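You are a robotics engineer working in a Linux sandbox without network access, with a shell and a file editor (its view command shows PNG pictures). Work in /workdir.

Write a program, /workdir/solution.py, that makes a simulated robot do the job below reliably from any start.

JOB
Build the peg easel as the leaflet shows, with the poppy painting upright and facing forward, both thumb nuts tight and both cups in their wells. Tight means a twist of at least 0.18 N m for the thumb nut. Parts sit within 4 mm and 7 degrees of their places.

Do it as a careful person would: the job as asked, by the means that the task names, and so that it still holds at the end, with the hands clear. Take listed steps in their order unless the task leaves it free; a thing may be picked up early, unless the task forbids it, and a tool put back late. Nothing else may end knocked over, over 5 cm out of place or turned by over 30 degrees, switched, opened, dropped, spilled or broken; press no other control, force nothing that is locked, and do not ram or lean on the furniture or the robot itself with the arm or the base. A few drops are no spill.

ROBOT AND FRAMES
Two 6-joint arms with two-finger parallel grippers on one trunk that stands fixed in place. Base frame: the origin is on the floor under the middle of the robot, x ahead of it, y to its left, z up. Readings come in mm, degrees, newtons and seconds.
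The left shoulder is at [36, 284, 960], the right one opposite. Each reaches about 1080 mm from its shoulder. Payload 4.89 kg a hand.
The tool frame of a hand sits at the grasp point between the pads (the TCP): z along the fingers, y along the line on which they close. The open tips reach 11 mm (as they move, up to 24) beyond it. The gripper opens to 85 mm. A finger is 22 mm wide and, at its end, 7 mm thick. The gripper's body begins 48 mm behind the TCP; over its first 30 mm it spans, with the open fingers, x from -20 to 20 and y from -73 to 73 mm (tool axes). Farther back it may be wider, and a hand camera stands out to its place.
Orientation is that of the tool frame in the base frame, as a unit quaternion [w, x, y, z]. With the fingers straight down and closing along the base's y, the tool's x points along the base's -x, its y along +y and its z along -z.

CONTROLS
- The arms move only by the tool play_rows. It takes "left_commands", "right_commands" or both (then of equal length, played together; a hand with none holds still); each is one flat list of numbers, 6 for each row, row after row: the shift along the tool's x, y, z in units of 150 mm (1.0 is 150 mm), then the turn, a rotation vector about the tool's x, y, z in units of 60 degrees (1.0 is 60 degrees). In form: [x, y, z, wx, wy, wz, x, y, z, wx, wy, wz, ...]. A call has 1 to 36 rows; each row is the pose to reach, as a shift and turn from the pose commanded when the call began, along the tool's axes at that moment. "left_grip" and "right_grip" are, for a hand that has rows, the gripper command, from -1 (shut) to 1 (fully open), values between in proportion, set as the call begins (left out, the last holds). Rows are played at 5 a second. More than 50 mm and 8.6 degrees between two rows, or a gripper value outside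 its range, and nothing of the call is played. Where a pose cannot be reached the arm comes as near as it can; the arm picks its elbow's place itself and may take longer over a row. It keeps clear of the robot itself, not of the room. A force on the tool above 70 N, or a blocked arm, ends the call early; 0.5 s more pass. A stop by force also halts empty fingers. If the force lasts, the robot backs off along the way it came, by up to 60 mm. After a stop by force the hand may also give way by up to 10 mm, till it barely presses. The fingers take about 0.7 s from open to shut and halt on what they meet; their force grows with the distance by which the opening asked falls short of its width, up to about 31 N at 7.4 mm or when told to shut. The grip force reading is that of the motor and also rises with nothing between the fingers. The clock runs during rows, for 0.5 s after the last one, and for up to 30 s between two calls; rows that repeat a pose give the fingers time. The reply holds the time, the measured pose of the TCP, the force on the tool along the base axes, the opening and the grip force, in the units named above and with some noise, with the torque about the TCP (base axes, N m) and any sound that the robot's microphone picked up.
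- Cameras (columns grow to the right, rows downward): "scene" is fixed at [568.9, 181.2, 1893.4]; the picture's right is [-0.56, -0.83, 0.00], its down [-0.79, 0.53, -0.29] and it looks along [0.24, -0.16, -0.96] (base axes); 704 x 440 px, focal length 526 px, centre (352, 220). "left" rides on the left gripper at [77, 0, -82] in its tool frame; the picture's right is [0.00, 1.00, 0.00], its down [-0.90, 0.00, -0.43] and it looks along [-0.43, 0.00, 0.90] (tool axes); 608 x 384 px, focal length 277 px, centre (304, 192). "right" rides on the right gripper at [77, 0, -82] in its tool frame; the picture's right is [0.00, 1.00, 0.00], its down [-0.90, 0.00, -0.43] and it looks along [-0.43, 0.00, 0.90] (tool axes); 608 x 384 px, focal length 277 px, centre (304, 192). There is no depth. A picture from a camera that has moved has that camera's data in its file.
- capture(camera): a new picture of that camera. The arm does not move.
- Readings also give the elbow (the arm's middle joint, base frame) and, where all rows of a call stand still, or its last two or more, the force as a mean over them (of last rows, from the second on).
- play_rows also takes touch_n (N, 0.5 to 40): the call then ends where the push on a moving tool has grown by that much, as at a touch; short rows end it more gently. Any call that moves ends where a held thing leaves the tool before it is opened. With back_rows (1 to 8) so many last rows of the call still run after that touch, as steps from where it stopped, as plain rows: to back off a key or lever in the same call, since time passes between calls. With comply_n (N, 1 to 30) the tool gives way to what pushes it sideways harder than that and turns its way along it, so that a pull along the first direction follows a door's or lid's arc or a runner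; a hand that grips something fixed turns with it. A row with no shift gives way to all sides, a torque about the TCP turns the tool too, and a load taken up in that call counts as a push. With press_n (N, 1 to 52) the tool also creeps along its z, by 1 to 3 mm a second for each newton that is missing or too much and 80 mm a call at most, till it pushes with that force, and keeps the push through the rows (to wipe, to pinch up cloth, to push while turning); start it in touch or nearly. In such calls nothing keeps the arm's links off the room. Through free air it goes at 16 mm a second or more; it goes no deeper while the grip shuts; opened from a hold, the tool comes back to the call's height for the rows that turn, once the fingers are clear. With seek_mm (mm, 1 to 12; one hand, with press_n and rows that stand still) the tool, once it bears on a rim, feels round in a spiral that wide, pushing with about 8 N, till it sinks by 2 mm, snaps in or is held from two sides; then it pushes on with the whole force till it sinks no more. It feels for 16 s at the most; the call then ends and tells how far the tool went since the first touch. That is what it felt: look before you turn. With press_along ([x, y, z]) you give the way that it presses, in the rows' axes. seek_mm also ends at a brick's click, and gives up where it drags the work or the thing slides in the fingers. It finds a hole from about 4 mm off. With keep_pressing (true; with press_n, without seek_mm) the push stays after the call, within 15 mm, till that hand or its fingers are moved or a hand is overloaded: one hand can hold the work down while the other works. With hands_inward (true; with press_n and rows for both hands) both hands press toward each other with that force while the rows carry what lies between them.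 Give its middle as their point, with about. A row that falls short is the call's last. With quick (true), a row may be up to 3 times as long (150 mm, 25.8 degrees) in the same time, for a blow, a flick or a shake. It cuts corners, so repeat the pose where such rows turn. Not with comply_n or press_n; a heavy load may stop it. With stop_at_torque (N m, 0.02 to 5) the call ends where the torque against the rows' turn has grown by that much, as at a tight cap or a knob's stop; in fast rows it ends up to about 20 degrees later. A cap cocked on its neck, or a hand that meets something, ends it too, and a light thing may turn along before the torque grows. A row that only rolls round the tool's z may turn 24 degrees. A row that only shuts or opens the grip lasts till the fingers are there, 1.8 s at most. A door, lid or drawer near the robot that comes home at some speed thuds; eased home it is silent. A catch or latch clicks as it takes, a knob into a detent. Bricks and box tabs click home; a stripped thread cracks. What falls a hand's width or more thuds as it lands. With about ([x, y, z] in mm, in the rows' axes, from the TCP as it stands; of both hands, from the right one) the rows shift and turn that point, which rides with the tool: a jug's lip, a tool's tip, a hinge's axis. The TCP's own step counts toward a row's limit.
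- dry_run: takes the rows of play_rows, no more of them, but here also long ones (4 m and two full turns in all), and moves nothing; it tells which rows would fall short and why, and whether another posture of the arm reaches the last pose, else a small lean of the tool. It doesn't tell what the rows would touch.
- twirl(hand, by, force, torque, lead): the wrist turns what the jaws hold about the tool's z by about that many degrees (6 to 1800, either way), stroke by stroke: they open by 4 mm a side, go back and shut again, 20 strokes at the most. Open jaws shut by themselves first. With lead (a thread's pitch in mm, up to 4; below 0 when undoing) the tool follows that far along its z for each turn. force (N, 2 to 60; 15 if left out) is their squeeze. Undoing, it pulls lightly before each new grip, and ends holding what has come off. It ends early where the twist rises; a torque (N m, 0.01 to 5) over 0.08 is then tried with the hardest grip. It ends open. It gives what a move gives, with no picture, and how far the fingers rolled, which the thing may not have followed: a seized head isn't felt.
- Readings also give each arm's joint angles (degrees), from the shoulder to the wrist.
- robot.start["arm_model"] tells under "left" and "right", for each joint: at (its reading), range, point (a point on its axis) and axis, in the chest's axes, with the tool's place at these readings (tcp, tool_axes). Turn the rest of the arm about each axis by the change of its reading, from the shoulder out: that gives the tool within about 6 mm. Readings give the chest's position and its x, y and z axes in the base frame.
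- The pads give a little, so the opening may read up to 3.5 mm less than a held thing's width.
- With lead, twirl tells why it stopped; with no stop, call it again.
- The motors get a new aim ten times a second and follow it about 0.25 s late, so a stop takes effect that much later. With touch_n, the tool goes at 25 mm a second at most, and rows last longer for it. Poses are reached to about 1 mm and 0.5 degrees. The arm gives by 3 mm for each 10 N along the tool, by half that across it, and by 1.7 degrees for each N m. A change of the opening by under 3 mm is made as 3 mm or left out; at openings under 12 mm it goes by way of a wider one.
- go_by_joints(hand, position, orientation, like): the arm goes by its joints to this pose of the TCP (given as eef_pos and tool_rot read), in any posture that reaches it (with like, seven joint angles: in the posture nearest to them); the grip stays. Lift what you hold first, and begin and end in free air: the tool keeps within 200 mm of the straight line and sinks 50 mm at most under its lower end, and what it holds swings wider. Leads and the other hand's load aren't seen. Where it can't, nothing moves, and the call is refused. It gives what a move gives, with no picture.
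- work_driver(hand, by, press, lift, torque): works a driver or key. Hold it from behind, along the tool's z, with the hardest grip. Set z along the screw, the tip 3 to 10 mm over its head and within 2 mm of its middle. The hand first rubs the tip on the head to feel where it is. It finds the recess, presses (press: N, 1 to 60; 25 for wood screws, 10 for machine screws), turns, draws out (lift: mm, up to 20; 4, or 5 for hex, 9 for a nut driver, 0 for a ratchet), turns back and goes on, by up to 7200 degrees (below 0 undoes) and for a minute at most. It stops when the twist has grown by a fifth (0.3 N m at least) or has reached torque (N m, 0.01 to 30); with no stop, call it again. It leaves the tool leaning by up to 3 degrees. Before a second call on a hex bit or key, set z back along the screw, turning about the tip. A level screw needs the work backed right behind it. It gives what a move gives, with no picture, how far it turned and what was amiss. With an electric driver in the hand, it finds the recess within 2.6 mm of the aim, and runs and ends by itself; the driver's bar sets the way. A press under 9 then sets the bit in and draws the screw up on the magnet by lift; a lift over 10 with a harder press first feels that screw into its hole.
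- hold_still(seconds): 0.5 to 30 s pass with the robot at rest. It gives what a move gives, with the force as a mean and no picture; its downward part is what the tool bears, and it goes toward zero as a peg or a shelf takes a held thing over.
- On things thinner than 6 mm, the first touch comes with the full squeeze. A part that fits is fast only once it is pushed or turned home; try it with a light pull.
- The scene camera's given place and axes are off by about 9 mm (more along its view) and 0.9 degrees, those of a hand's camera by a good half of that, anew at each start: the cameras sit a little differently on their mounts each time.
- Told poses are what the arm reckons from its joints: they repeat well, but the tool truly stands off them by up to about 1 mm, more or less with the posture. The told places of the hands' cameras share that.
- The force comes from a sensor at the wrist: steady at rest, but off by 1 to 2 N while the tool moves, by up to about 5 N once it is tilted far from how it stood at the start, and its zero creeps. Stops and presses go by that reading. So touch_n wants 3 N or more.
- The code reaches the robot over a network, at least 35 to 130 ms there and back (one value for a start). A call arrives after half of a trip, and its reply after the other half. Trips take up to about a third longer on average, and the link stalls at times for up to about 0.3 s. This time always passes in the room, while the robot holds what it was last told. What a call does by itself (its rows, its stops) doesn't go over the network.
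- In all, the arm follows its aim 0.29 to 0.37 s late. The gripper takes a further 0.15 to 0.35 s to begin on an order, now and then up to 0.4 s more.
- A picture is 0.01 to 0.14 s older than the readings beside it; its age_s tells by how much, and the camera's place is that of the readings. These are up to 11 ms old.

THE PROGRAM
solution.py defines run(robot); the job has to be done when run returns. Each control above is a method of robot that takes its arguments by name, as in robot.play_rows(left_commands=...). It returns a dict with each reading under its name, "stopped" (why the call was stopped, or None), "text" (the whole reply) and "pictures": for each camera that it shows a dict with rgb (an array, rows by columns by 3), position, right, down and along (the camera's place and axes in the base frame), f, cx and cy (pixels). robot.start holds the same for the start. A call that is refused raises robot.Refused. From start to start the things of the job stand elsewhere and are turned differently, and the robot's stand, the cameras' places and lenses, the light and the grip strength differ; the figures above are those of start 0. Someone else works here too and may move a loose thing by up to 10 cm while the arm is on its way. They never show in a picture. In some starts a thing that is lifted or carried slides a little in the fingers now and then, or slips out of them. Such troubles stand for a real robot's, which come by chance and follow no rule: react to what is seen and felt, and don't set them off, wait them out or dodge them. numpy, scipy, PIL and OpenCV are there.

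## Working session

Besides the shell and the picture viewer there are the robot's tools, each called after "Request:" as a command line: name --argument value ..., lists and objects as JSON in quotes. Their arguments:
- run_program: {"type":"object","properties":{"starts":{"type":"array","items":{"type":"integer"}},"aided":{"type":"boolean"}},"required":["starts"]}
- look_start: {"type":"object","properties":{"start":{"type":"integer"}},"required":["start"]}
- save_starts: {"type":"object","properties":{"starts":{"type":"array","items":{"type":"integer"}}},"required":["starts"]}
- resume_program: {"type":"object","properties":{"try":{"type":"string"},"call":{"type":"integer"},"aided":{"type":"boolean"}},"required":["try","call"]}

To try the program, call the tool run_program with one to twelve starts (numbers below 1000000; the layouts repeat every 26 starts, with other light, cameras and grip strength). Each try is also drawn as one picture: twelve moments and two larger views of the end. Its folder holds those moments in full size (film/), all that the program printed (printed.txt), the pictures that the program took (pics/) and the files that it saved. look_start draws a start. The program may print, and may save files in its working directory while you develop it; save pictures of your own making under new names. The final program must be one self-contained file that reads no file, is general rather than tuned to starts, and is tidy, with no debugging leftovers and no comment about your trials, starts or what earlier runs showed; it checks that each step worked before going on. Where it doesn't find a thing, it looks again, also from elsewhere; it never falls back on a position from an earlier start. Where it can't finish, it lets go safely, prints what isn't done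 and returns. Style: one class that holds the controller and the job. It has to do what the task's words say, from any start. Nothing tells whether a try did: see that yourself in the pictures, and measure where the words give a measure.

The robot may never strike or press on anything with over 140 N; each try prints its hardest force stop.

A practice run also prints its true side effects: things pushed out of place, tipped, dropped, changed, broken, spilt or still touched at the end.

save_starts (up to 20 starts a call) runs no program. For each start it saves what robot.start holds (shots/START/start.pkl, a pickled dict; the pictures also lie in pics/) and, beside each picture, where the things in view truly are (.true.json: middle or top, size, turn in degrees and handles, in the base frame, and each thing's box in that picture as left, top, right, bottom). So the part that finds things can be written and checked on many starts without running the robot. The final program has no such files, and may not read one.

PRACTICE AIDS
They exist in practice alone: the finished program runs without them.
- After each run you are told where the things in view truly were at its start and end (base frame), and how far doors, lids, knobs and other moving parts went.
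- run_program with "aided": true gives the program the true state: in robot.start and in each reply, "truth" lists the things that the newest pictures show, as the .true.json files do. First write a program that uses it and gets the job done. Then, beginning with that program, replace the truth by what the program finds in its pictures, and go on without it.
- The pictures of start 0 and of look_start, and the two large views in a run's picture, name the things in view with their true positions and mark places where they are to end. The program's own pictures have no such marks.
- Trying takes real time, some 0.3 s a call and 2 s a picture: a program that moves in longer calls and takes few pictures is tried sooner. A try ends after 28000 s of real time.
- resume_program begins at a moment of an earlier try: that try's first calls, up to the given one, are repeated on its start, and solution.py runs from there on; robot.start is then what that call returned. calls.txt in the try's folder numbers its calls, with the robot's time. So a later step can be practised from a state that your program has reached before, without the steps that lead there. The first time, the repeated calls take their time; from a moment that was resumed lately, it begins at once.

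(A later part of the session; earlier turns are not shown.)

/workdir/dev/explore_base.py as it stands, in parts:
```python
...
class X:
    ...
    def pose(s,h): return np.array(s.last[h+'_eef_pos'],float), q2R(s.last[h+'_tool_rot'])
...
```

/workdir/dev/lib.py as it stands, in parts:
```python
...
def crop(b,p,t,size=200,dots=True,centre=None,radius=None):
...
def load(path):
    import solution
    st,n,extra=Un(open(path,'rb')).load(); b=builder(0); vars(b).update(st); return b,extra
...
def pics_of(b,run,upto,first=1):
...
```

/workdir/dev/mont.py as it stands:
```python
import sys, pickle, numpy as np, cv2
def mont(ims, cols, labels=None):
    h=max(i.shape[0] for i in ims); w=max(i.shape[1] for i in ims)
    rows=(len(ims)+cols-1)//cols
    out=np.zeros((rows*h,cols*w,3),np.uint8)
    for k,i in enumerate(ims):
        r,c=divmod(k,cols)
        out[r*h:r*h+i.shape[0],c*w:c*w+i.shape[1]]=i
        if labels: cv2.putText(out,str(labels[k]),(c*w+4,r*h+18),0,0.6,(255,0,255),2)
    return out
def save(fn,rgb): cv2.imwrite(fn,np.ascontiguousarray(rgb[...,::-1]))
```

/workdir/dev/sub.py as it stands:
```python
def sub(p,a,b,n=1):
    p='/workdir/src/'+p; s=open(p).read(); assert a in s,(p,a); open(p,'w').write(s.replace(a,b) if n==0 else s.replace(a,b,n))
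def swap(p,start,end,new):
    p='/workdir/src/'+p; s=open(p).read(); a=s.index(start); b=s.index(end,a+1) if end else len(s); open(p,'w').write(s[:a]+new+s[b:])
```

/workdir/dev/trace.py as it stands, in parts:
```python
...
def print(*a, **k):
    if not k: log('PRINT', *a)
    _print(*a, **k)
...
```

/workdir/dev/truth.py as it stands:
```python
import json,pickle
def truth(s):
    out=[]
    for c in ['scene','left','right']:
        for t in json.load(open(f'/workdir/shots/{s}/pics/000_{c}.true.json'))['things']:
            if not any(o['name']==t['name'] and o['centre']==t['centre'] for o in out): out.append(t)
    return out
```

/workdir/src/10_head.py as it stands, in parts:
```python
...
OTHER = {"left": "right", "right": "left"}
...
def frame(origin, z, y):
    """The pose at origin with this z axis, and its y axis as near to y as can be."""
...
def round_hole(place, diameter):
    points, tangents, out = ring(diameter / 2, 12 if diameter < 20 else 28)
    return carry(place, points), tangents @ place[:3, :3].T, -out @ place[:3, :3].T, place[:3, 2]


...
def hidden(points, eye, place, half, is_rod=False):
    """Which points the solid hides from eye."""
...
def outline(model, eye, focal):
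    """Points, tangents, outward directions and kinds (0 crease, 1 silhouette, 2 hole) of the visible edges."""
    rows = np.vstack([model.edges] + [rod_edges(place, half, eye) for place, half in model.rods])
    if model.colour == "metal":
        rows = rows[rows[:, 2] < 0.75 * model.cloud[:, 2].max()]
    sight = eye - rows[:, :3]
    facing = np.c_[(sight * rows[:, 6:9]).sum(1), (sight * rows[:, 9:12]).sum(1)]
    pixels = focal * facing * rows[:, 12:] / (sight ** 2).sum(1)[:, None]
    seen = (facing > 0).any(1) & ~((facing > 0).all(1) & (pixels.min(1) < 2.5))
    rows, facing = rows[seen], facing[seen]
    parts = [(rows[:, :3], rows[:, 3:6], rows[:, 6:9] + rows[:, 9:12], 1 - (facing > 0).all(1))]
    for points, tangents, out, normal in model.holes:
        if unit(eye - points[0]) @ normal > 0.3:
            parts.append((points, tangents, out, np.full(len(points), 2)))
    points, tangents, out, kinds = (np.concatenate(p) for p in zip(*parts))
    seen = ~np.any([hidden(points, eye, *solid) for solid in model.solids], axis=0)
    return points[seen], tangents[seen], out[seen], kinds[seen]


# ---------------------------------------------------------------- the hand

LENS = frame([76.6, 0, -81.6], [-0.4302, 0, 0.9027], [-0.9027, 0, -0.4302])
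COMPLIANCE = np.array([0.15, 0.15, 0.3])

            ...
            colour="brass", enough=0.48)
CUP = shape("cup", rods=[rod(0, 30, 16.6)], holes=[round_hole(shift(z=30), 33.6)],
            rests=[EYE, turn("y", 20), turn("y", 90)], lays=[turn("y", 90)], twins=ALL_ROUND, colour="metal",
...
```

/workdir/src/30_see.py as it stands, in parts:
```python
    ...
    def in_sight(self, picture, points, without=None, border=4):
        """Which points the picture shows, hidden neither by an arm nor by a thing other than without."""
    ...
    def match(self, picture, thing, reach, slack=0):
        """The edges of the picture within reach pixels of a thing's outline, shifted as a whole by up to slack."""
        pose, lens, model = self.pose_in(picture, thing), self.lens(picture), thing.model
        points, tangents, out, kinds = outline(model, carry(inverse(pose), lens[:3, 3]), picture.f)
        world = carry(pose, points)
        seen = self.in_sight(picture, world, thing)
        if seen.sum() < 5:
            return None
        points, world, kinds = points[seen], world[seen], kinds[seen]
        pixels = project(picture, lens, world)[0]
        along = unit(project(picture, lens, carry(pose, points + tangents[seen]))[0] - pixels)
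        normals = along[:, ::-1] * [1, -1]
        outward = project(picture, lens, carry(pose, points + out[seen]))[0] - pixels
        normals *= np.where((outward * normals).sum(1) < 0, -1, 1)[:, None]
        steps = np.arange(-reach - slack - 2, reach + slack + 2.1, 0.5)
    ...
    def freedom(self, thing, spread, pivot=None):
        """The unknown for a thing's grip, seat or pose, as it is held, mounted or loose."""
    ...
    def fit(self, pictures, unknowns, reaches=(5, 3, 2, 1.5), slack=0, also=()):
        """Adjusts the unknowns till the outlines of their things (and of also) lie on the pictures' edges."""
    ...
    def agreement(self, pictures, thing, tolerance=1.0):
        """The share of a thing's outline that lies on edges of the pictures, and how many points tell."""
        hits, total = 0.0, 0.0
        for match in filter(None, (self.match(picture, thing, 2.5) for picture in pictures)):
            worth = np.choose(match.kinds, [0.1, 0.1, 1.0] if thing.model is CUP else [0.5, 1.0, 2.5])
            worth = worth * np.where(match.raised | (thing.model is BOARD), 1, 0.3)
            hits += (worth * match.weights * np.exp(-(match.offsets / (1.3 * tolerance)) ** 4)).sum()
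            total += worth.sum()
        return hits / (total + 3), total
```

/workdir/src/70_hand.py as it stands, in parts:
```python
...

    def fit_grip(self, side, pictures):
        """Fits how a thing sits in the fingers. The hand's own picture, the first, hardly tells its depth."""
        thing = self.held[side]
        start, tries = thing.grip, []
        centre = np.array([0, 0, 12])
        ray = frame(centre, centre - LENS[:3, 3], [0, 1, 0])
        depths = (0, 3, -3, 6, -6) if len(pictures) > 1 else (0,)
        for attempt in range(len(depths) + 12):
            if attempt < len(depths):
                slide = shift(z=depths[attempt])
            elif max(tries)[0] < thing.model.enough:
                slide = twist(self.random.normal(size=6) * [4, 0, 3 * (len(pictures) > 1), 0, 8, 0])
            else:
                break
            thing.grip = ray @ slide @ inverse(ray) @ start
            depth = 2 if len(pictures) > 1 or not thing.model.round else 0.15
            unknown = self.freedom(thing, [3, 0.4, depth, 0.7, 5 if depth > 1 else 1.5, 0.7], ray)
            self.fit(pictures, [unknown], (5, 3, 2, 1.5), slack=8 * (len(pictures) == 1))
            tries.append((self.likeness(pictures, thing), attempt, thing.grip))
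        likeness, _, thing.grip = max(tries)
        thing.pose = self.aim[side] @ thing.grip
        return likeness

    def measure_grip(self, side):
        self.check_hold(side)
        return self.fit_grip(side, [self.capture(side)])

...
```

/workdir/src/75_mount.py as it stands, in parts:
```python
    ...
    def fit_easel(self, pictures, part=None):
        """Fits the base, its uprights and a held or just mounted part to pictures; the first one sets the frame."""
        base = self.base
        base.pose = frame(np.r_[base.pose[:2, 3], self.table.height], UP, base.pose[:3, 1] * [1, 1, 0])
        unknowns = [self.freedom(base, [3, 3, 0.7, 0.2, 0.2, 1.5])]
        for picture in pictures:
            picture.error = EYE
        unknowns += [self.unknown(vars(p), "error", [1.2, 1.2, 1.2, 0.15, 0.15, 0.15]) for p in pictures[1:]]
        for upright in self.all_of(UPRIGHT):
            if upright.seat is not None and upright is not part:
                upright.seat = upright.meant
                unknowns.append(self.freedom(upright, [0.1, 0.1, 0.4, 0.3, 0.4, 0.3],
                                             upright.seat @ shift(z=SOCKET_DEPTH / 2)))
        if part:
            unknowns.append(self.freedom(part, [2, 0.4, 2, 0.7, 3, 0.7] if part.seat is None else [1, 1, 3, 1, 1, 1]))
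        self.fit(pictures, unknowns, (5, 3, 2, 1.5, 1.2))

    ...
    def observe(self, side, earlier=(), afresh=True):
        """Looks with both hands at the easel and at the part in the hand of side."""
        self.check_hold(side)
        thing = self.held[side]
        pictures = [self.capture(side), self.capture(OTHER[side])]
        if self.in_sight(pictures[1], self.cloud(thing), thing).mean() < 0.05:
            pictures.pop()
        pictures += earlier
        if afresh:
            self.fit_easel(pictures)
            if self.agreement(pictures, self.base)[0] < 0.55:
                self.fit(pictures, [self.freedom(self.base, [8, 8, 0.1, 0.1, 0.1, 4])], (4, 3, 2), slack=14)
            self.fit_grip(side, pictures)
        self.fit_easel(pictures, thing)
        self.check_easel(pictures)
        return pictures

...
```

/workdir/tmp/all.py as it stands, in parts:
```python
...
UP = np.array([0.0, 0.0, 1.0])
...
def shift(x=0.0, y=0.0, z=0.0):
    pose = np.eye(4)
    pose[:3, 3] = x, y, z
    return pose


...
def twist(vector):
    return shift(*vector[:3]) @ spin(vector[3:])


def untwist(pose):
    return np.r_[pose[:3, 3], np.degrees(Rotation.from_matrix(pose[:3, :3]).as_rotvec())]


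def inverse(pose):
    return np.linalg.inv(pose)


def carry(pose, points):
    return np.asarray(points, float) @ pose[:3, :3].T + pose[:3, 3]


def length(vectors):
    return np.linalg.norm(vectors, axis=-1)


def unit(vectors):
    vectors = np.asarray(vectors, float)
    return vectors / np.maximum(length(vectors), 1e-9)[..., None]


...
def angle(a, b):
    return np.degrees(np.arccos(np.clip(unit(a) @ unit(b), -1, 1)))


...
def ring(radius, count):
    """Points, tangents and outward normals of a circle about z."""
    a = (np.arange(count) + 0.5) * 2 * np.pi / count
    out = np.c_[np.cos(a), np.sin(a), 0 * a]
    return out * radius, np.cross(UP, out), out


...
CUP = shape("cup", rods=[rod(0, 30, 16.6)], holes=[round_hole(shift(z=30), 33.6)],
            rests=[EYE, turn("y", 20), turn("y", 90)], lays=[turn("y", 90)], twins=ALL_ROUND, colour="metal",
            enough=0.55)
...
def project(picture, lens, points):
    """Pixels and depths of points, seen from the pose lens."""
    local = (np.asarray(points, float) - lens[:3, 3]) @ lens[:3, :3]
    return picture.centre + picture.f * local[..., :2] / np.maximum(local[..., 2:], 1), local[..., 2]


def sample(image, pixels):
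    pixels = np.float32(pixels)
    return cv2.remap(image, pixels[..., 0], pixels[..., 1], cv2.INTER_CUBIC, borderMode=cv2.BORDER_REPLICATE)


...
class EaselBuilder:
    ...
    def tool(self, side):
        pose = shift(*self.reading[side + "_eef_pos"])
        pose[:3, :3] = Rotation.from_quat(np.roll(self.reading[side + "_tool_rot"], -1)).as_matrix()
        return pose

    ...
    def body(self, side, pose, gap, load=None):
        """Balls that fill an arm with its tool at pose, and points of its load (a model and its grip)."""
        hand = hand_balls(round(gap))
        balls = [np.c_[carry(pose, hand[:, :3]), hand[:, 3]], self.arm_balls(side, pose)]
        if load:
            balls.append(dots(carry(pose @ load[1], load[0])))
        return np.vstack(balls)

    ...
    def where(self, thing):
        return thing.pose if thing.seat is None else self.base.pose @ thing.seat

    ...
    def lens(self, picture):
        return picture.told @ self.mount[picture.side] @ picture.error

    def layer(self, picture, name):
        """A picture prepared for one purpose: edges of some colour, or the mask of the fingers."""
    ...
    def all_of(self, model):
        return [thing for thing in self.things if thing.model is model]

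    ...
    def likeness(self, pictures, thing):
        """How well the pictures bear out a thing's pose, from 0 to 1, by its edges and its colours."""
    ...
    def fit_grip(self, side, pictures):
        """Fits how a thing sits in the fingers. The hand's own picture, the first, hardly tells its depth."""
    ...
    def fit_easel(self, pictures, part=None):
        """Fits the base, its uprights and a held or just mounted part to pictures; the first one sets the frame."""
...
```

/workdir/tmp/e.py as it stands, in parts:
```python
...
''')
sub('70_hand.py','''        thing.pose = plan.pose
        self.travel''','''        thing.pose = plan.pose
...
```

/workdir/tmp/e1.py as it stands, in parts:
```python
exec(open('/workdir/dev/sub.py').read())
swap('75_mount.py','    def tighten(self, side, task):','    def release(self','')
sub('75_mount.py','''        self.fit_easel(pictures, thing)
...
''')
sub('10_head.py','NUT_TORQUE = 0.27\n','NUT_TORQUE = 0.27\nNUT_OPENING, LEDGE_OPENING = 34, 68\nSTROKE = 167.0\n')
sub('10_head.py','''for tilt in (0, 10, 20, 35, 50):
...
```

View /workdir/tmp/v.png

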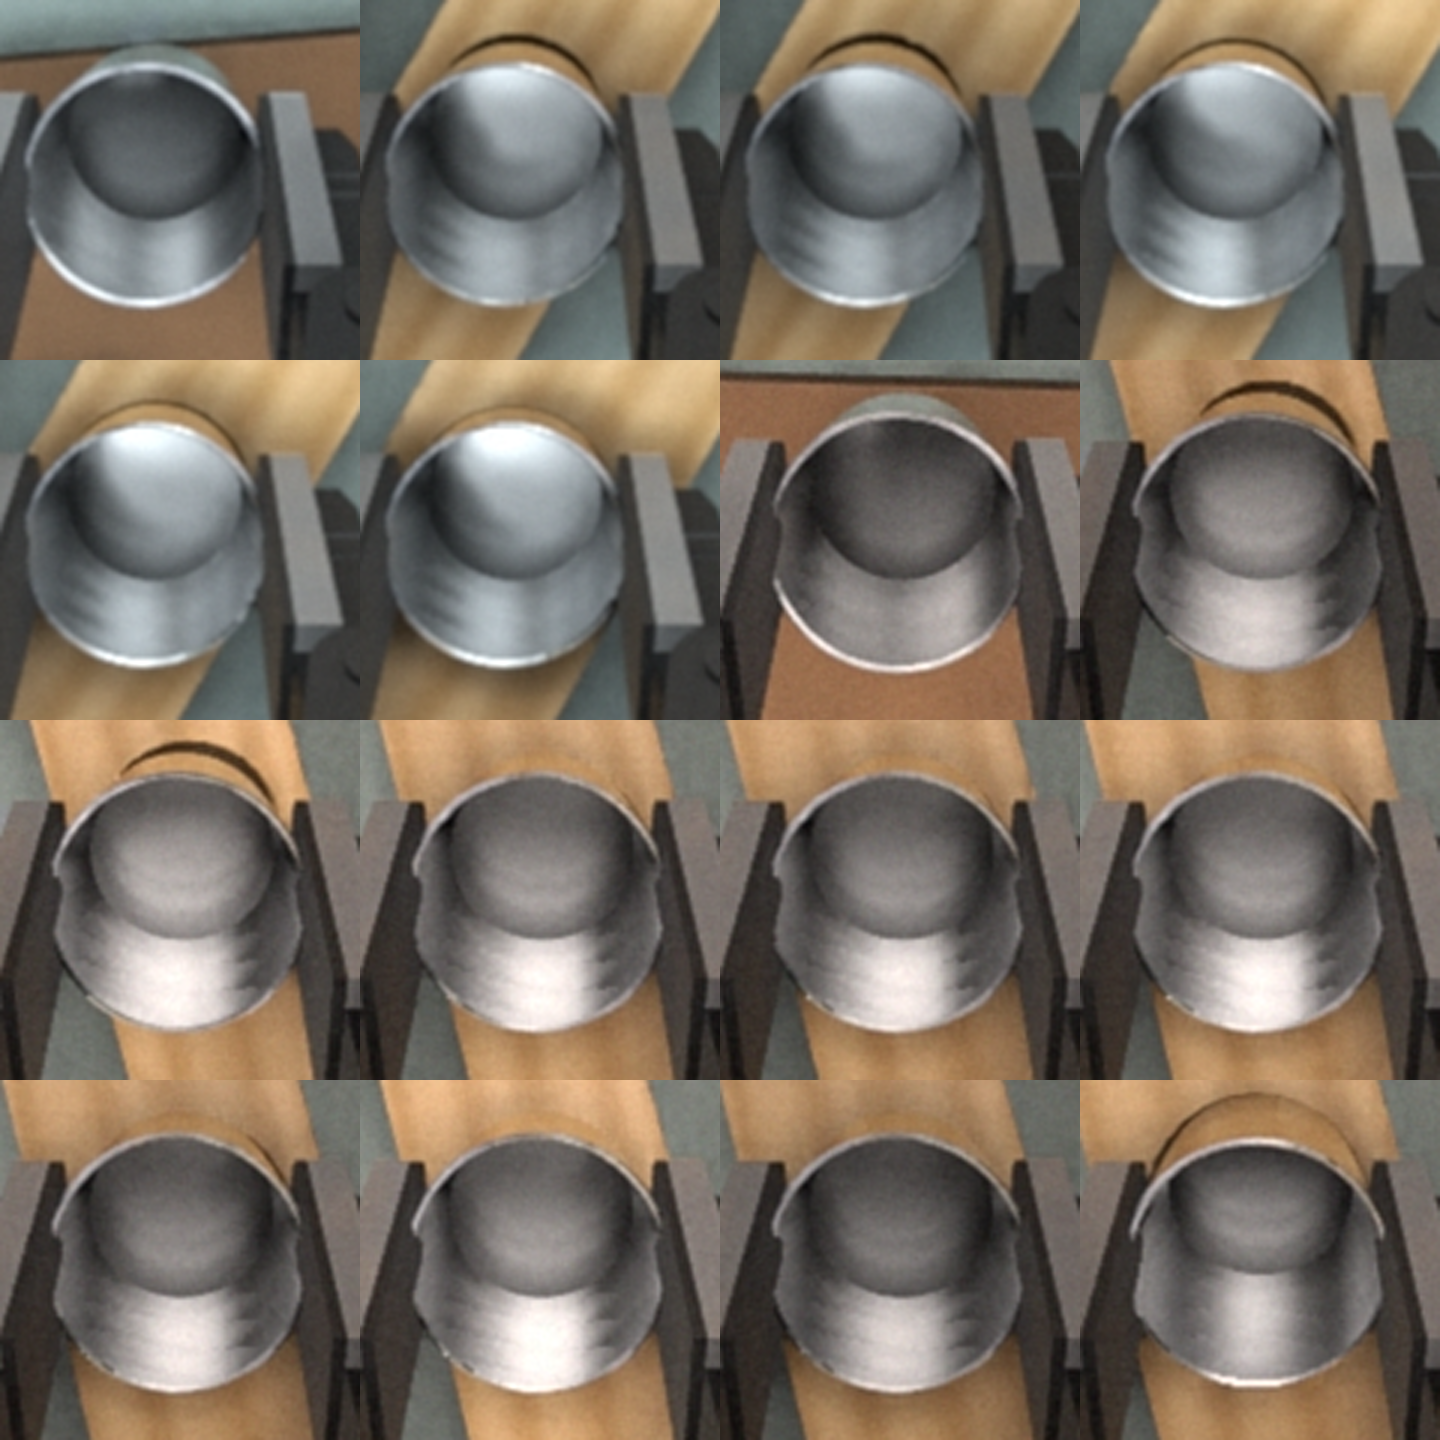

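```bash
cd /workdir; export OMP_NUM_THREADS=1 OPENBLAS_NUM_THREADS=1; cat > tmp/c1.py <<'EOF'
exec(open('/workdir/dev/lib.py').read())
from scipy.optimize import least_squares
b,_=load('/workdir/runs/017_start0/c0713_install.pkl')
ALL={p.n:p for p in pics_of(b,'017_start0',10000,720)}
cups=b.all_of(CUP)
def curves(p,pose,R,H,r,h):
    eye=carry(inverse(pose),b.lens(p)[:3,3]); out=[]
    for kind,(rad,z) in enumerate(((R,H),(r,h))):
        P,T,O=ring(rad,48); P=P+z*UP
        if kind: k=length((P+(eye-P)*(H-z)/(eye[2]-z))[:,:2])<R-2.5; P,T,O=P[k],T[k],O[k]
        out.append((P,O))
    return out
def measure(p,pose,par,reach):
    res=[]
    for kind,(P,O) in enumerate(curves(p,pose,*par)):
        if len(P)<2: continue
        W=carry(pose,P); u=project(p,b.lens(p),W)[0]; tn=unit(project(p,b.lens(p),carry(pose,P+np.cross(UP,O)*.1))[0]-u); n=tn[:,::-1]*[1,-1]
        st=np.arange(-reach,reach+.01,.25); sp=u[:,None]+st[:,None]*n[:,None]
        if kind==0: s=sample(b.layer(p,'metal'),sp)
        else: s=length(sample(b.layer(p,'colours'),sp+.5*n[:,None])-sample(b.layer(p,'colours'),sp-.5*n[:,None]))
        k=s.argmax(1); ok=(k>0)&(k<len(st)-1)&(s.max(1)>3)&(b.layer(p,'fingers')[np.int32(u[:,1]).clip(0,383),np.int32(u[:,0]).clip(0,607)]==0)
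        res.append((kind,O[ok],(u+st[k][:,None]*n)[ok],n[ok]))
    return res
def solve(pics,pose,par,free):
    x=np.zeros(10)
    for reach in (4,3,2,2):
        cur=lambda x:(pose@shift(z=30)@twist(x[:6])@shift(z=-30),np.array(par)+x[6:])
        M=[(p,measure(p,*cur(x),reach)) for p in pics]
        def f(x):
            T,(R,H,r,h)=cur(x); e=[]
            for p,res in M:
                for kind,O,u,n in res: e.append(((project(p,b.lens(p),carry(T,O*(R,r)[kind]+(H,h)[kind]*UP))[0]-u)*n).sum(1))
            return np.r_[np.concatenate(e),x*np.array([.01,.01,.01,.01,.01,10]+[.01 if q else 100 for q in free])]
        x=least_squares(f,x,loss='soft_l1',f_scale=.4).x
    return cur(x),x,[[len(r[1]) for r in res] for p,res in M],np.median(np.abs(f(x)))
loose=[c for c in cups if c.seat is None][0]; seated=[c for c in cups if c.seat is not None][0]
for N,c in (((778,780,782,786),loose),((772,774),seated),((772,774,794,797,802),seated)):
    (T,par),x,n,e=solve([ALL[k] for k in N],b.where(c),(16.8,30,15.8,1),(1,0,1,0)); print(N,par,x[:5],n,round(e,2),carry(T,[0,0,15]),angle(T[:3,2],UP))
b2,_=load('/workdir/runs/017_start0/c0664_install.pkl'); c=min(b2.all_of(CUP),key=lambda t:t.pose[1,3])
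(T,par),x,n,e=solve([ALL[k] for k in (727,729,731,735)],c.pose,(16.8,30,15.8,1),(1,0,1,0)); print(par,x[:5],n,round(e,2),carry(T,[0,0,15]),angle(T[:3,2],UP))
g=[q for q in CUP.grasps if abs(q.pose[0,2]+.34)<.01 and q.pose[0,0]<0][0]
import sys
for n in (740,743,746,758,762,765,791,794,797,802,806,809,814,818,839,845):
    p=ALL[n]; p.gap=34; tool=p.tools[p.side]
    (T,par),x,k,e=solve([p],tool@inverse(g.pose),(float(sys.argv[1]),30,float(sys.argv[2]),1),(0,0,0,0)); print(n,untwist(shift(z=-12)@inverse(tool)@T@g.pose@shift(z=12)),k,round(e,2))
EOF
python3 tmp/c1.py 16.8 15.8
```

```text
(778, 780, 782, 786) [17.05 30.   15.24  1.  ] [-1.15 -0.54 -0.87  0.06 -1.01] [[41, 11], [47, 5], [48], [48, 38]] 0.25 [702.7  283.44 759.18] 20.588660388460983
(772, 774) [17.06 30.   15.52  1.  ] [-0.41  0.16 -0.92  0.15  0.71] [[45, 15], [48, 13]] 0.23 [854.78 -64.9  774.85] 0.39524499239346506
(772, 774, 794, 797, 802) [16.92 30.   15.51  1.  ] [-0.14 -0.22 -0.51 -0.23  1.39] [[45, 15], [48, 14], [41, 13], [47, 15], [45, 13]] 0.46 [854.37 -65.17 775.26] 0.5804282036854953
[17.03 30.   15.37  1.  ] [-0.15 -0.83  0.22  3.22 -1.91] [[44, 13], [44, 11], [47], [46, 28]] 0.48 [ 699.24 -347.07  759.13] 18.472638411272058
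740 [ 0.41  0.54 -1.55 -0.45 -0.88 -0.17] [[29, 22]] 0.05
743 [ 0.09  0.69 -1.18  0.96 -0.66  0.35] [[28, 21]] 0.23
746 [-1.62 -0.18  0.47 -0.73 -0.41 -0.27] [[28, 21]] 0.23
758 [ 0.31  0.73 -1.48  0.65 -0.72  0.24] [[28, 21]] 0.22
762 [ 0.07  0.58 -1.16  0.8  -0.74  0.29] [[28, 22]] 0.22
765 [ 0.22  0.63 -1.39  0.64 -0.67  0.23] [[28, 20]] 0.18
791 [ 0.6   0.43 -1.61 -0.31 -0.34 -0.11] [[30, 22]] 0.2
794 [-1.5   0.28  1.62 -0.47 -1.8  -0.17] [[37, 24]] 0.23
797 [-1.58  0.29  1.68 -0.45 -1.71 -0.17] [[41, 23]] 0.22
802 [-0.49  0.34  0.07 -0.89 -1.21 -0.32] [[41, 20]] 0.26
806 [ 0.27  0.25 -1.06 -0.41 -0.76 -0.15] [[28, 16]] 0.18
809 [ 0.32  0.29 -1.14 -0.11 -0.76 -0.04] [[29, 18]] 0.24
814 [ 0.35  0.21 -1.3   0.08  0.23  0.03] [[28, 19]] 0.21
818 [-0.17  0.27 -0.74  0.1   0.22  0.04] [[30, 18]] 0.21
839 [ 0.35  0.22 -1.36 -0.05  0.17 -0.02] [[27, 20]] 0.22
845 [-1.5   0.12  0.97  1.03  1.89  0.38] [[31, 17]] 0.23
```

```bash
cd /workdir; export OMP_NUM_THREADS=1 OPENBLAS_NUM_THREADS=1; cat > tmp/e2.py <<'EOF'
exec(open('/workdir/dev/sub.py').read())
sub('10_head.py','''    points, tangents, out, kinds = (np.concatenate(p) for p in zip(*parts))
    seen = ~np.any([hidden(points, eye, *solid) for solid in model.solids], axis=0)
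    return''','''    points, tangents, out, kinds = (np.concatenate(p) for p in zip(*parts))
    seen = ~np.any([hidden(points, eye, *solid) for solid in model.solids], axis=0)
    if model is CUP and eye[2] > 40:
        floor, along, outward = ring(15.45, 28)
        parts.append((floor + UP, along, outward, np.zeros(len(floor), int)))
        points, tangents, out, kinds = (np.concatenate(p) for p in zip(*parts))
        seen = np.r_[seen, length((floor + (eye - floor) * 29 / (eye[2] - 1))[:, :2]) < 14.5]
    return''')
sub('10_head.py','round_hole(shift(z=30), 33.6)','round_hole(shift(z=30), 34.1)')
EOF
python3 tmp/e2.py; cat > tmp/c2.py <<'EOF'
exec(open('/workdir/dev/lib.py').read())
g=[q for q in CUP.grasps if abs(q.pose[0,2]+.34)<.01 and q.pose[0,0]<0][0]
out=[]
for ck,side,seq in (('c0664','right',[(740,),(743,),(746,747),(758,759),(762,763),(765,766)]),('c0713','left',[(791,),(794,),(797,798),(802,803),(806,807),(809,810),(814,815),(818,819),(839,840),(845,846)])):
    b,_=load(f'/workdir/runs/017_start0/{ck}_install.pkl'); ALL={p.n:p for p in pics_of(b,'017_start0',10000,720)}
    c=min([t for t in b.all_of(CUP) if t.seat is None],key=lambda t:t.pose[1,3]); c.grip=inverse(g.pose); c.width=34; b.held[side]=c
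    for N in seq:
        P=[ALL[n] for n in N]; P[0].gap=34; tools={p.side:p.tools[p.side] for p in P}
        for p in P: p.tools.update(tools); p.other=b.body(OTHER[p.side],p.tools[OTHER[p.side]],34 if p.side!=side else 85)
        b.aim=dict(P[0].tools)
        if len(P)>1: b.fit_easel(P)
        l=b.fit_grip(side,P); a=untwist(shift(z=-12)@c.grip@g.pose@shift(z=12))
        if len(P)>1: b.fit_easel(P,c)
        print(N,round(l,2),a,untwist(shift(z=-12)@c.grip@g.pose@shift(z=12)),'on base',carry(inverse(b.base.pose),c.pose[:3,3]))
        out.append(crop(b,P[0],c,260)); 
        if len(P)>1: out.append(crop(b,P[1],c,260))
out=[o if o is not None else np.zeros((260,260,3),np.uint8) for o in out][:28]; out+=[out[0]*0]*(28-len(out))
cv2.imwrite('/workdir/tmp/v.png',np.vstack([np.hstack(out[k:k+7]) for k in range(0,28,7)])[...,::-1])
EOF
python3 tmp/c2.py
```

```text
(740,) 0.81 [-0.56  0.4  -0.39 -0.04 -1.51  0.01] [-0.56  0.4  -0.39 -0.04 -1.51  0.01] on base [-343.23   36.9    46.93]
(743,) 0.66 [-0.57  0.61 -0.35  0.36 -1.67  0.17] [-0.57  0.61 -0.35  0.36 -1.67  0.17] on base [-43.99 -78.7   49.08]
(746, 747) 0.6 [-3.15  0.15  2.25  0.25 -1.25  0.12] [-3.23 -0.    2.36  0.06 -1.24  0.05] on base [-44.84 -78.42  44.83]
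(758, 759) 0.71 [-0.55  0.64 -0.41  0.29 -1.6   0.03] [-0.42  0.66 -0.54  0.75 -1.31  0.2 ] on base [-43.81 -77.97  35.67]
(762, 763) 0.7 [-0.53  0.7  -0.47  1.   -1.38  0.3 ] [-0.55  0.68 -0.41  1.   -1.32  0.3 ] on base [-43.56 -77.69  33.76]
(765, 766) 0.66 [-1.65  0.63  0.8   0.54 -5.21  0.13] [-2.44  0.44  1.82  0.56 -8.02  0.16] on base [-46.9  -79.98  19.66]
(791,) 0.81 [-0.46  0.41 -0.32 -0.38 -1.16 -0.12] [-0.46  0.41 -0.32 -0.38 -1.16 -0.12] on base [284.77 107.16  44.72]
(794,) 0.58 [-0.17  1.17  0.06  0.07 -2.18  0.13] [-0.17  1.17  0.06  0.07 -2.18  0.13] on base [ 43.88 -77.98  50.09]
(797, 798) 0.67 [-2.56  0.57  2.72  0.01 -2.32  0.11] [-2.69  0.52  2.85 -0.18 -2.24  0.04] on base [ 44.7  -79.28  46.5 ]
(802, 803) 0.6 [-0.77  0.41  0.07 -0.28 -1.42 -0.  ] [-0.65  0.31 -0.13 -0.24 -1.27  0.02] on base [ 40.93 -79.05  38.79]
(806, 807) 0.71 [-2.09  0.24  1.93 -0.68 -4.08 -0.19] [-2.16  0.07  1.4  -0.2  -9.54  0.02] on base [ 45.01 -80.2   29.9 ]
(809, 810) 0.74 [-2.95  0.2   2.85 -0.39 -9.42 -0.07] [ -3.07   0.17   2.99  -0.45 -10.1   -0.1 ] on base [ 45.23 -80.29  24.22]
(814, 815) 0.79 [-2.74  0.18  2.45 -0.6  -8.48 -0.16] [ -3.21   0.08   3.    -0.43 -10.5   -0.09] on base [ 46.59 -80.49  22.91]
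(818, 819) 0.66 [-2.98  0.35  2.63 -1.2  -7.36 -0.38] [ -3.63   0.33   3.45  -1.42 -10.66  -0.53] on base [ 46.03 -79.35  37.38]
(839, 840) 0.78 [-2.96  0.1   2.6  -1.1  -9.87 -0.37] [ -3.2    0.04   2.9   -0.99 -10.72  -0.32] on base [ 45.72 -78.34  28.55]
(845, 846) 0.75 [-4.5   0.14  4.58 -0.94 -4.48 -0.25] [-4.64  0.15  4.73 -0.86 -4.09 -0.22] on base [ 50.09 -78.52  15.44]
```

View /workdir/tmp/v.png

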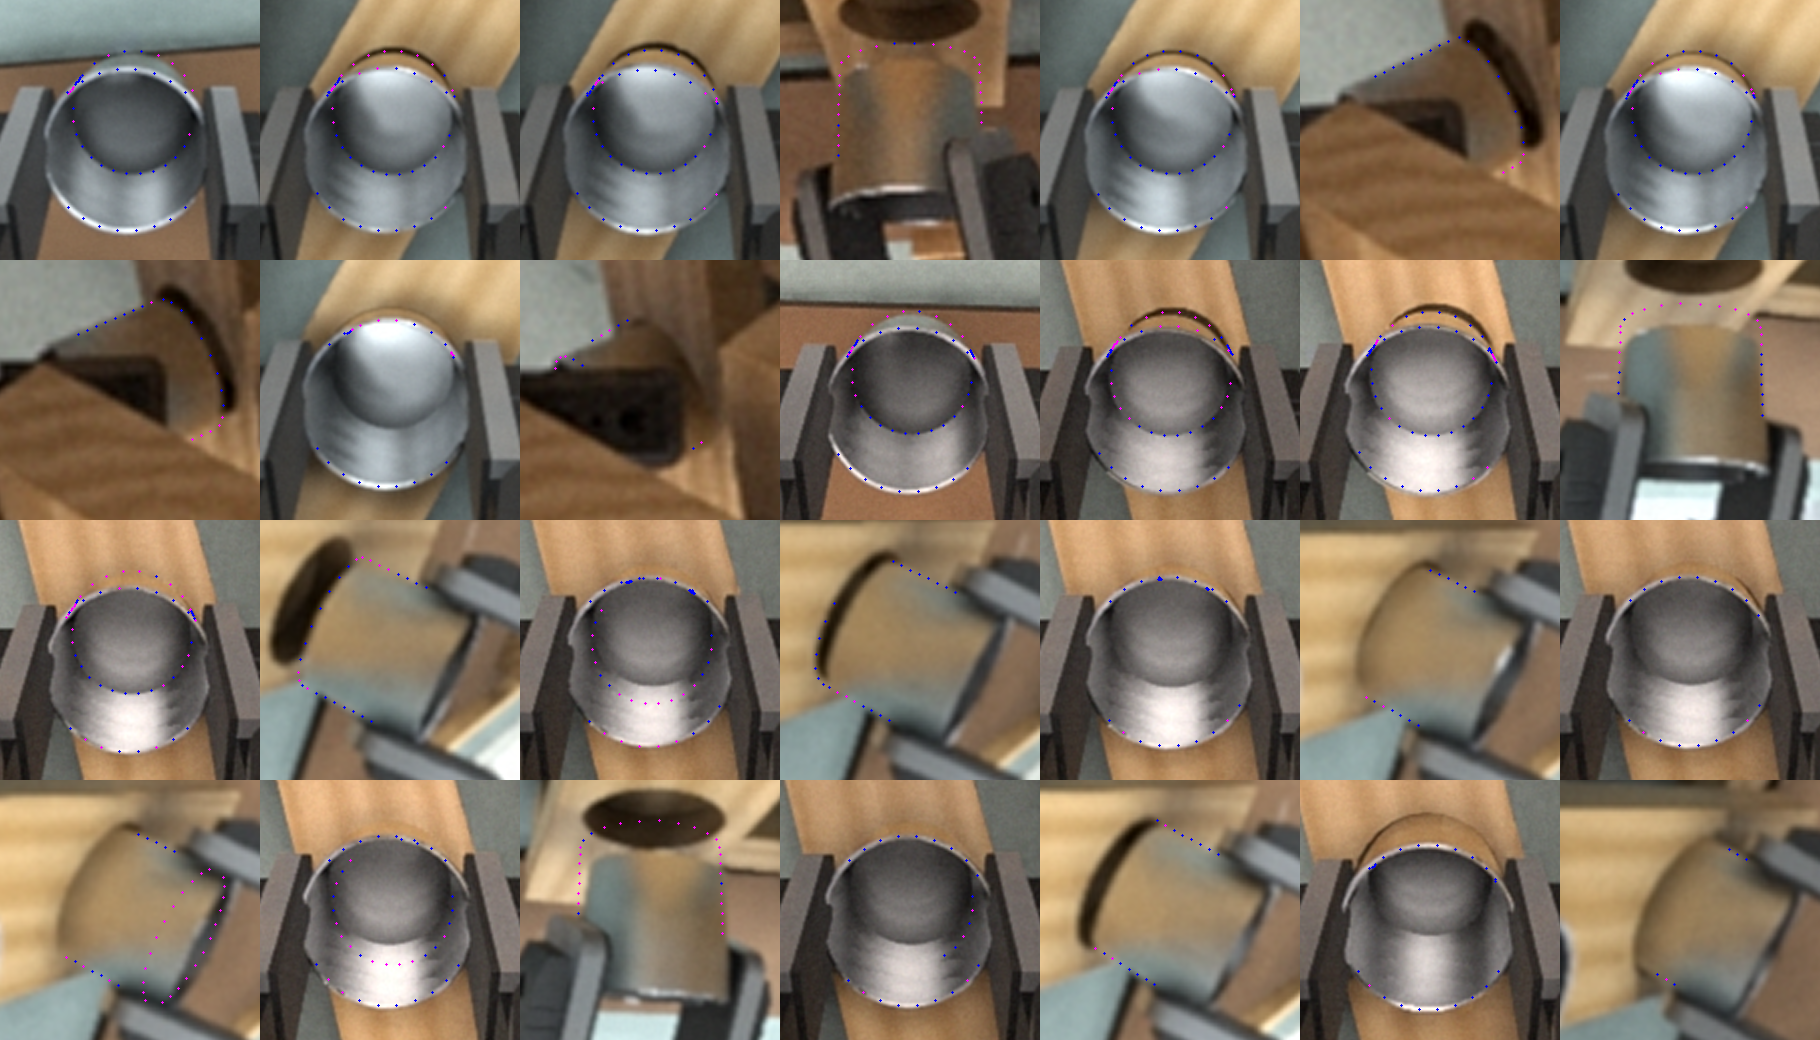

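```bash
cd /workdir; export OMP_NUM_THREADS=1 OPENBLAS_NUM_THREADS=1; cat > tmp/e3.py <<'EOF'
exec(open('/workdir/dev/sub.py').read())
sub('10_head.py','''        parts.append((floor + UP, along, outward, np.zeros(len(floor), int)))
        points, tangents, out, kinds = (np.concatenate(p) for p in zip(*parts))
        seen = np.r_[seen, length((floor + (eye - floor) * 29 / (eye[2] - 1))[:, :2]) < 14.5]
''','''        inside = length((floor + (eye - floor) * 29 / (eye[2] - 1))[:, :2]) < 14.5
        seen = np.r_[seen & ((kinds == 2) | (inside.sum() < 9)), inside]
        parts.append((floor + UP, along, outward, np.zeros(len(floor), int)))
        points, tangents, out, kinds = (np.concatenate(p) for p in zip(*parts))
''')
sub('30_see.py','''        seen = self.in_sight(picture, world, thing)
        if seen.sum() < 5:''','''        is_floor = (kinds == 0) & (model is CUP)
        seen = self.in_sight(picture, world + 20 * is_floor[:, None] * unit(lens[:3, 3] - world), thing)
        if seen.sum() < 5:''')
swap('70_hand.py','    def fit_grip(self','    def measure_grip','''    def shows_depth(self, thing, pictures):
        """Whether the pictures tell how far a held thing is from its hand's camera; a cup mirrors too much for that."""
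        return len(pictures) > 1 and thing.model is not CUP

    def grip_freedom(self, thing, pictures):
        free = self.shows_depth(thing, pictures) or not thing.model.round
        return self.freedom(thing, [3, 0.4, 2 if free else 0.15, 0.7, 5 if free else 1.5, 0.7], SIGHT)

    def fit_grip(self, side, pictures):
        """Fits how a thing sits in the fingers; the hand's own picture is the first."""
        thing = self.held[side]
        start, tries = thing.grip, []
        depths = (0, 3, -3, 6, -6) if self.shows_depth(thing, pictures) else (0,)
        for attempt in range(len(depths) + 12):
            if attempt < len(depths):
                slide = shift(z=depths[attempt])
            elif max(tries)[0] < thing.model.enough:
                slide = twist(self.random.normal(size=6) * [4, 0, 3 * (len(depths) > 1), 0, 8, 0])
            else:
                break
            thing.grip = SIGHT @ slide @ inverse(SIGHT) @ start
            self.fit(pictures, [self.grip_freedom(thing, pictures)], (5, 3, 2, 1.5), slack=8 * (len(depths) == 1))
            tries.append((self.likeness(pictures, thing), attempt, thing.grip))
        likeness, _, thing.grip = max(tries)
        thing.pose = self.aim[side] @ thing.grip
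        return likeness

''')
sub('10_head.py','COMPLIANCE =','SIGHT = frame([0, 0, 12], [0, 0, 12] - LENS[:3, 3], [0, 1, 0])\nCOMPLIANCE =')
sub('75_mount.py','''        if part:
            unknowns.append(self.freedom(part, [2, 0.4, 2, 0.7, 3, 0.7] if part.seat is None else [1, 1, 3, 1, 1, 1]))
''','''        if part:
            unknowns.append(self.grip_freedom(part, pictures) if part.seat is None else self.freedom(part, [1, 1, 3, 1, 1, 1]))
''')
sub('75_mount.py','''            self.fit_grip(side, pictures)
''','''            self.fit_grip(side, pictures[:1] if thing.model is CUP else pictures)
''')
EOF
python3 tmp/e3.py; sed -i 's/l=b.fit_grip(side,P);/l=b.fit_grip(side,P[:1]);/' tmp/c2.py; python3 tmp/c2.py; python3 - <<'EOF'
import sys; sys.path.insert(0,'/workdir/dev')
from truth import truth
for n in ('cup','nut','easel peg'): print(n,[[t['tilt'] for t in truth(s) if n in t['name']] for s in range(26)])
EOF
```

```text
(740,) 0.83 [-0.56  0.39 -0.4   0.02 -1.47  0.03] [-0.56  0.39 -0.4   0.02 -1.47  0.03] on base [-343.27   36.92   46.92]
(743,) 0.68 [-0.54  0.55 -0.34  0.47 -1.6   0.21] [-0.54  0.55 -0.34  0.47 -1.6   0.21] on base [-43.99 -78.57  49.08]
(746, 747) 0.55 [-0.66  0.65 -0.31  0.71 -1.36  0.3 ] [-0.65  0.64 -0.3   0.78 -1.43  0.33] on base [-43.73 -78.03  48.36]
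(758, 759) 0.7 [-0.64  0.65 -0.27  0.84 -1.54  0.36] [-0.62  0.69 -0.32  0.91 -1.47  0.38] on base [-43.97 -78.01  35.42]
(762, 763) 0.7 [-0.63  0.65 -0.3   0.88 -1.53  0.37] [-0.63  0.68 -0.33  0.93 -1.5   0.38] on base [-43.65 -77.76  33.68]
(765, 766) 0.73 [-0.63  0.61 -0.3   0.84 -1.58  0.35] [-0.66  0.6  -0.28  0.78 -1.58  0.33] on base [-43.71 -78.12  22.44]
(791,) 0.84 [-0.46  0.38 -0.32 -0.31 -1.17 -0.1 ] [-0.46  0.38 -0.32 -0.31 -1.17 -0.1 ] on base [284.7  107.15  44.72]
(794,) 0.63 [-0.32  0.28 -0.17 -0.32  2.8  -0.09] [-0.32  0.28 -0.17 -0.32  2.8  -0.09] on base [ 41.67 -78.09  50.45]
(797, 798) 0.63 [-0.35  0.32 -0.07 -0.33  3.72 -0.08] [-0.76  0.34 -0.47 -0.36 -0.58 -0.1 ] on base [ 43.71 -79.    50.41]
(802, 803) 0.6 [-0.51  0.39 -0.23 -0.39 -1.35 -0.11] [-0.55  0.29 -0.26 -0.39 -1.26 -0.11] on base [ 40.86 -78.97  38.94]
(806, 807) 0.73 [-0.52  0.32 -0.17 -0.48 -1.43 -0.14] [-0.55  0.18 -0.26 -0.34 -1.24 -0.09] on base [ 40.89 -78.79  32.59]
(809, 810) 0.7 [-0.51  0.3  -0.18 -0.37 -1.42 -0.1 ] [-0.53  0.3  -0.18 -0.25 -1.4  -0.06] on base [ 40.84 -78.94  28.64]
(814, 815) 0.77 [-0.56  0.28 -0.15 -0.01 -0.67  0.03] [-0.55  0.35 -0.14  0.19 -0.69  0.11] on base [ 41.49 -79.    27.45]
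(818, 819) 0.73 [-0.7   0.21 -0.23  0.07 -0.37  0.06] [-0.72  0.23 -0.22 -0.05 -0.33  0.02] on base [ 41.89 -78.54  42.58]
(839, 840) 0.77 [-0.64  0.27 -0.12 -0.12 -0.62 -0.01] [-0.66  0.2  -0.2  -0.05 -0.42  0.02] on base [ 40.58 -77.29  33.14]
(845, 846) 0.71 [-0.6   0.14 -0.09 -0.14  6.16 -0.01] [-0.6   0.13 -0.1  -0.21  6.33 -0.03] on base [ 43.81 -77.32  22.34]
cup [[21, 19], [24, 24], [0, 21], [0, 0], [21, 15], [0, 0], [15, 0], [0, 0], [0, 0], [0, 0], [0, 0], [0, 0], [0, 0], [16, 0], [0, 0], [21, 18], [0, 21], [0, 0], [0, 0], [18, 15], [0, 17], [15, 18], [20, 0], [0, 20], [0, 0], [0, 0]]
nut [[0, 3], [0, 0], [0, 0], [0, 0], [0, 0], [0, 0], [90, 0], [49, 0], [48, 0], [0, 0], [3, 30], [0, 27], [0, 42], [0, 0], [3, 50], [4, 0], [0, 0], [0, 0], [0, 0], [0, 4], [30, 0], [0, 0], [0, 0], [0, 0], [45, 0], [0, 48]]
easel peg [[0, 90], [92, 90], [90, 90], [90, 90], [90, 90], [0, 92], [93, 0], [90, 0], [0, 90], [0, 90], [90, 0], [90, 90], [90, 90], [90, 90], [0, 0], [90, 0], [0, 0], [90, 90], [90, 90], [90, 90], [0, 90], [90, 90], [0, 96], [0, 0], [90, 90], [90, 90]]
```

```bash
cd /workdir; export OMP_NUM_THREADS=1 OPENBLAS_NUM_THREADS=1; cat > tmp/e4.py <<'EOF'
exec(open('/workdir/dev/sub.py').read())
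swap('70_hand.py','        start, tries = thing.grip, []\n        depths','        likeness, _, thing.grip','''        start, tries, deep = thing.grip, [], self.shows_depth(thing, pictures)
        trials = [(depth, 0) for depth in (0, 3, -3, 6, -6)] if deep else [(0, 0), (0, 8)]
        for attempt in range(len(trials) + 12):
            if attempt < len(trials):
                slide, slack = shift(z=trials[attempt][0]), trials[attempt][1]
            elif max(tries)[0] < thing.model.enough:
                slide = twist(self.random.normal(size=6) * [4, 0, 3 * deep, 0, 8, 0])
            else:
                break
            thing.grip = SIGHT @ slide @ inverse(SIGHT) @ start
            self.fit(pictures, [self.grip_freedom(thing, pictures)], (5, 3, 2, 1.5), slack)
            tries.append((self.likeness(pictures, thing), attempt, thing.grip))
''')
sub('30_see.py','[0.1, 0.1, 1.0] if','[0.4, 0.1, 1.0] if')
EOF
python3 tmp/e4.py; python3 tmp/c2.py; cat dev/t_survey.py; ls runs | tr '\n' ' '; ls tmp/*.py | tr '\n' ' '
```

```text
(740,) 0.82 [-0.56  0.39 -0.4   0.02 -1.47  0.03] [-0.56  0.39 -0.4   0.02 -1.47  0.03] on base [-343.27   36.92   46.92]
(743,) 0.69 [-0.54  0.55 -0.34  0.47 -1.6   0.21] [-0.54  0.55 -0.34  0.47 -1.6   0.21] on base [-43.99 -78.57  49.08]
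(746, 747) 0.58 [-0.58  0.66 -0.33  0.69 -1.55  0.29] [-0.61  0.66 -0.35  0.79 -1.44  0.33] on base [-43.71 -78.03  48.43]
(758, 759) 0.71 [-0.61  0.66 -0.32  0.85 -1.53  0.35] [-0.59  0.7  -0.37  0.93 -1.45  0.38] on base [-43.94 -78.    35.47]
(762, 763) 0.71 [-0.6   0.66 -0.34  0.9  -1.51  0.37] [-0.6   0.68 -0.36  0.92 -1.48  0.38] on base [-43.62 -77.75  33.7 ]
(765, 766) 0.74 [-0.6   0.61 -0.33  0.84 -1.57  0.35] [-0.64  0.6  -0.31  0.82 -1.56  0.35] on base [-43.72 -78.09  22.48]
(791,) 0.82 [-0.46  0.38 -0.32 -0.31 -1.17 -0.1 ] [-0.46  0.38 -0.32 -0.31 -1.17 -0.1 ] on base [284.7  107.15  44.72]
(794,) 0.56 [-0.61  0.22 -0.41 -0.58 -1.03 -0.2 ] [-0.61  0.22 -0.41 -0.58 -1.03 -0.2 ] on base [ 43.77 -78.58  50.39]
(797, 798) 0.56 [-0.68  0.27 -0.46 -0.5  -0.87 -0.17] [-0.7   0.32 -0.49 -0.47 -0.8  -0.16] on base [ 43.77 -78.99  50.44]
(802, 803) 0.6 [-0.49  0.38 -0.27 -0.45 -1.35 -0.15] [-0.53  0.28 -0.29 -0.42 -1.27 -0.14] on base [ 40.87 -78.95  38.99]
(806, 807) 0.7 [-0.49  0.32 -0.2  -0.48 -1.42 -0.16] [-0.52  0.18 -0.29 -0.34 -1.23 -0.11] on base [ 40.87 -78.78  32.63]
(809, 810) 0.69 [-0.49  0.3  -0.22 -0.37 -1.41 -0.12] [-0.5   0.3  -0.21 -0.24 -1.4  -0.07] on base [ 40.83 -78.92  28.68]
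(814, 815) 0.73 [-0.53  0.28 -0.18 -0.01 -0.67  0.01] [-0.52  0.36 -0.16  0.21 -0.71  0.1 ] on base [ 41.49 -79.    27.47]
(818, 819) 0.72 [-0.68  0.22 -0.25  0.11 -0.36  0.06] [-0.69  0.23 -0.24 -0.04 -0.36  0.  ] on base [ 41.89 -78.54  42.61]
(839, 840) 0.72 [-0.61  0.28 -0.15 -0.12 -0.62 -0.02] [-0.63  0.21 -0.23 -0.04 -0.43  0.  ] on base [ 40.58 -77.28  33.17]
(845, 846) 0.7 [-0.59  0.14 -0.1  -0.11  6.12 -0.02] [-0.59  0.13 -0.11 -0.19  6.34 -0.04] on base [ 43.81 -77.32  22.35]

def run(robot):
    import pickle
    b=EaselBuilder(robot); pics=[]
    for side,s in SIDES.items():
        b.park('left' if side=='right' else 'right')
        for (x,y),d,yaw,pitch in VIEWS:
            T=b.view_pose([x,y*s,750],d,yaw*s,pitch); b.travel(side,T); b.play(side,[T]); p=b.capture(side); p.aim=T; pics.append(p)
    pickle.dump(pics,open('survey.pkl','wb'))
VIEWS=[((800,440),330,-10,8),((840,280),300,-80,5),((830,40),320,-70,-12),((810,60),320,0,0),((820,90),290,100,8),((800,300),320,70,12)]
002_start1 004_start0 005_start0 006_start0 007_start1 007_start12 007_start4 007_start6 007_start7 007_start9 008_start0 009_start0 010_start0 011_start0 012_start0 013_start0 014_start0 015_start0 016_start0 017_start0 017_start3 018_start0 019_start0 020_start0 021_start0 022_start0 023_start0 tmp/a.py tmp/all.py tmp/b.py tmp/c.py tmp/c1.py tmp/c2.py tmp/d.py tmp/e.py tmp/e1.py tmp/e2.py tmp/e3.py tmp/e4.py tmp/n1.py tmp/t.py 
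```

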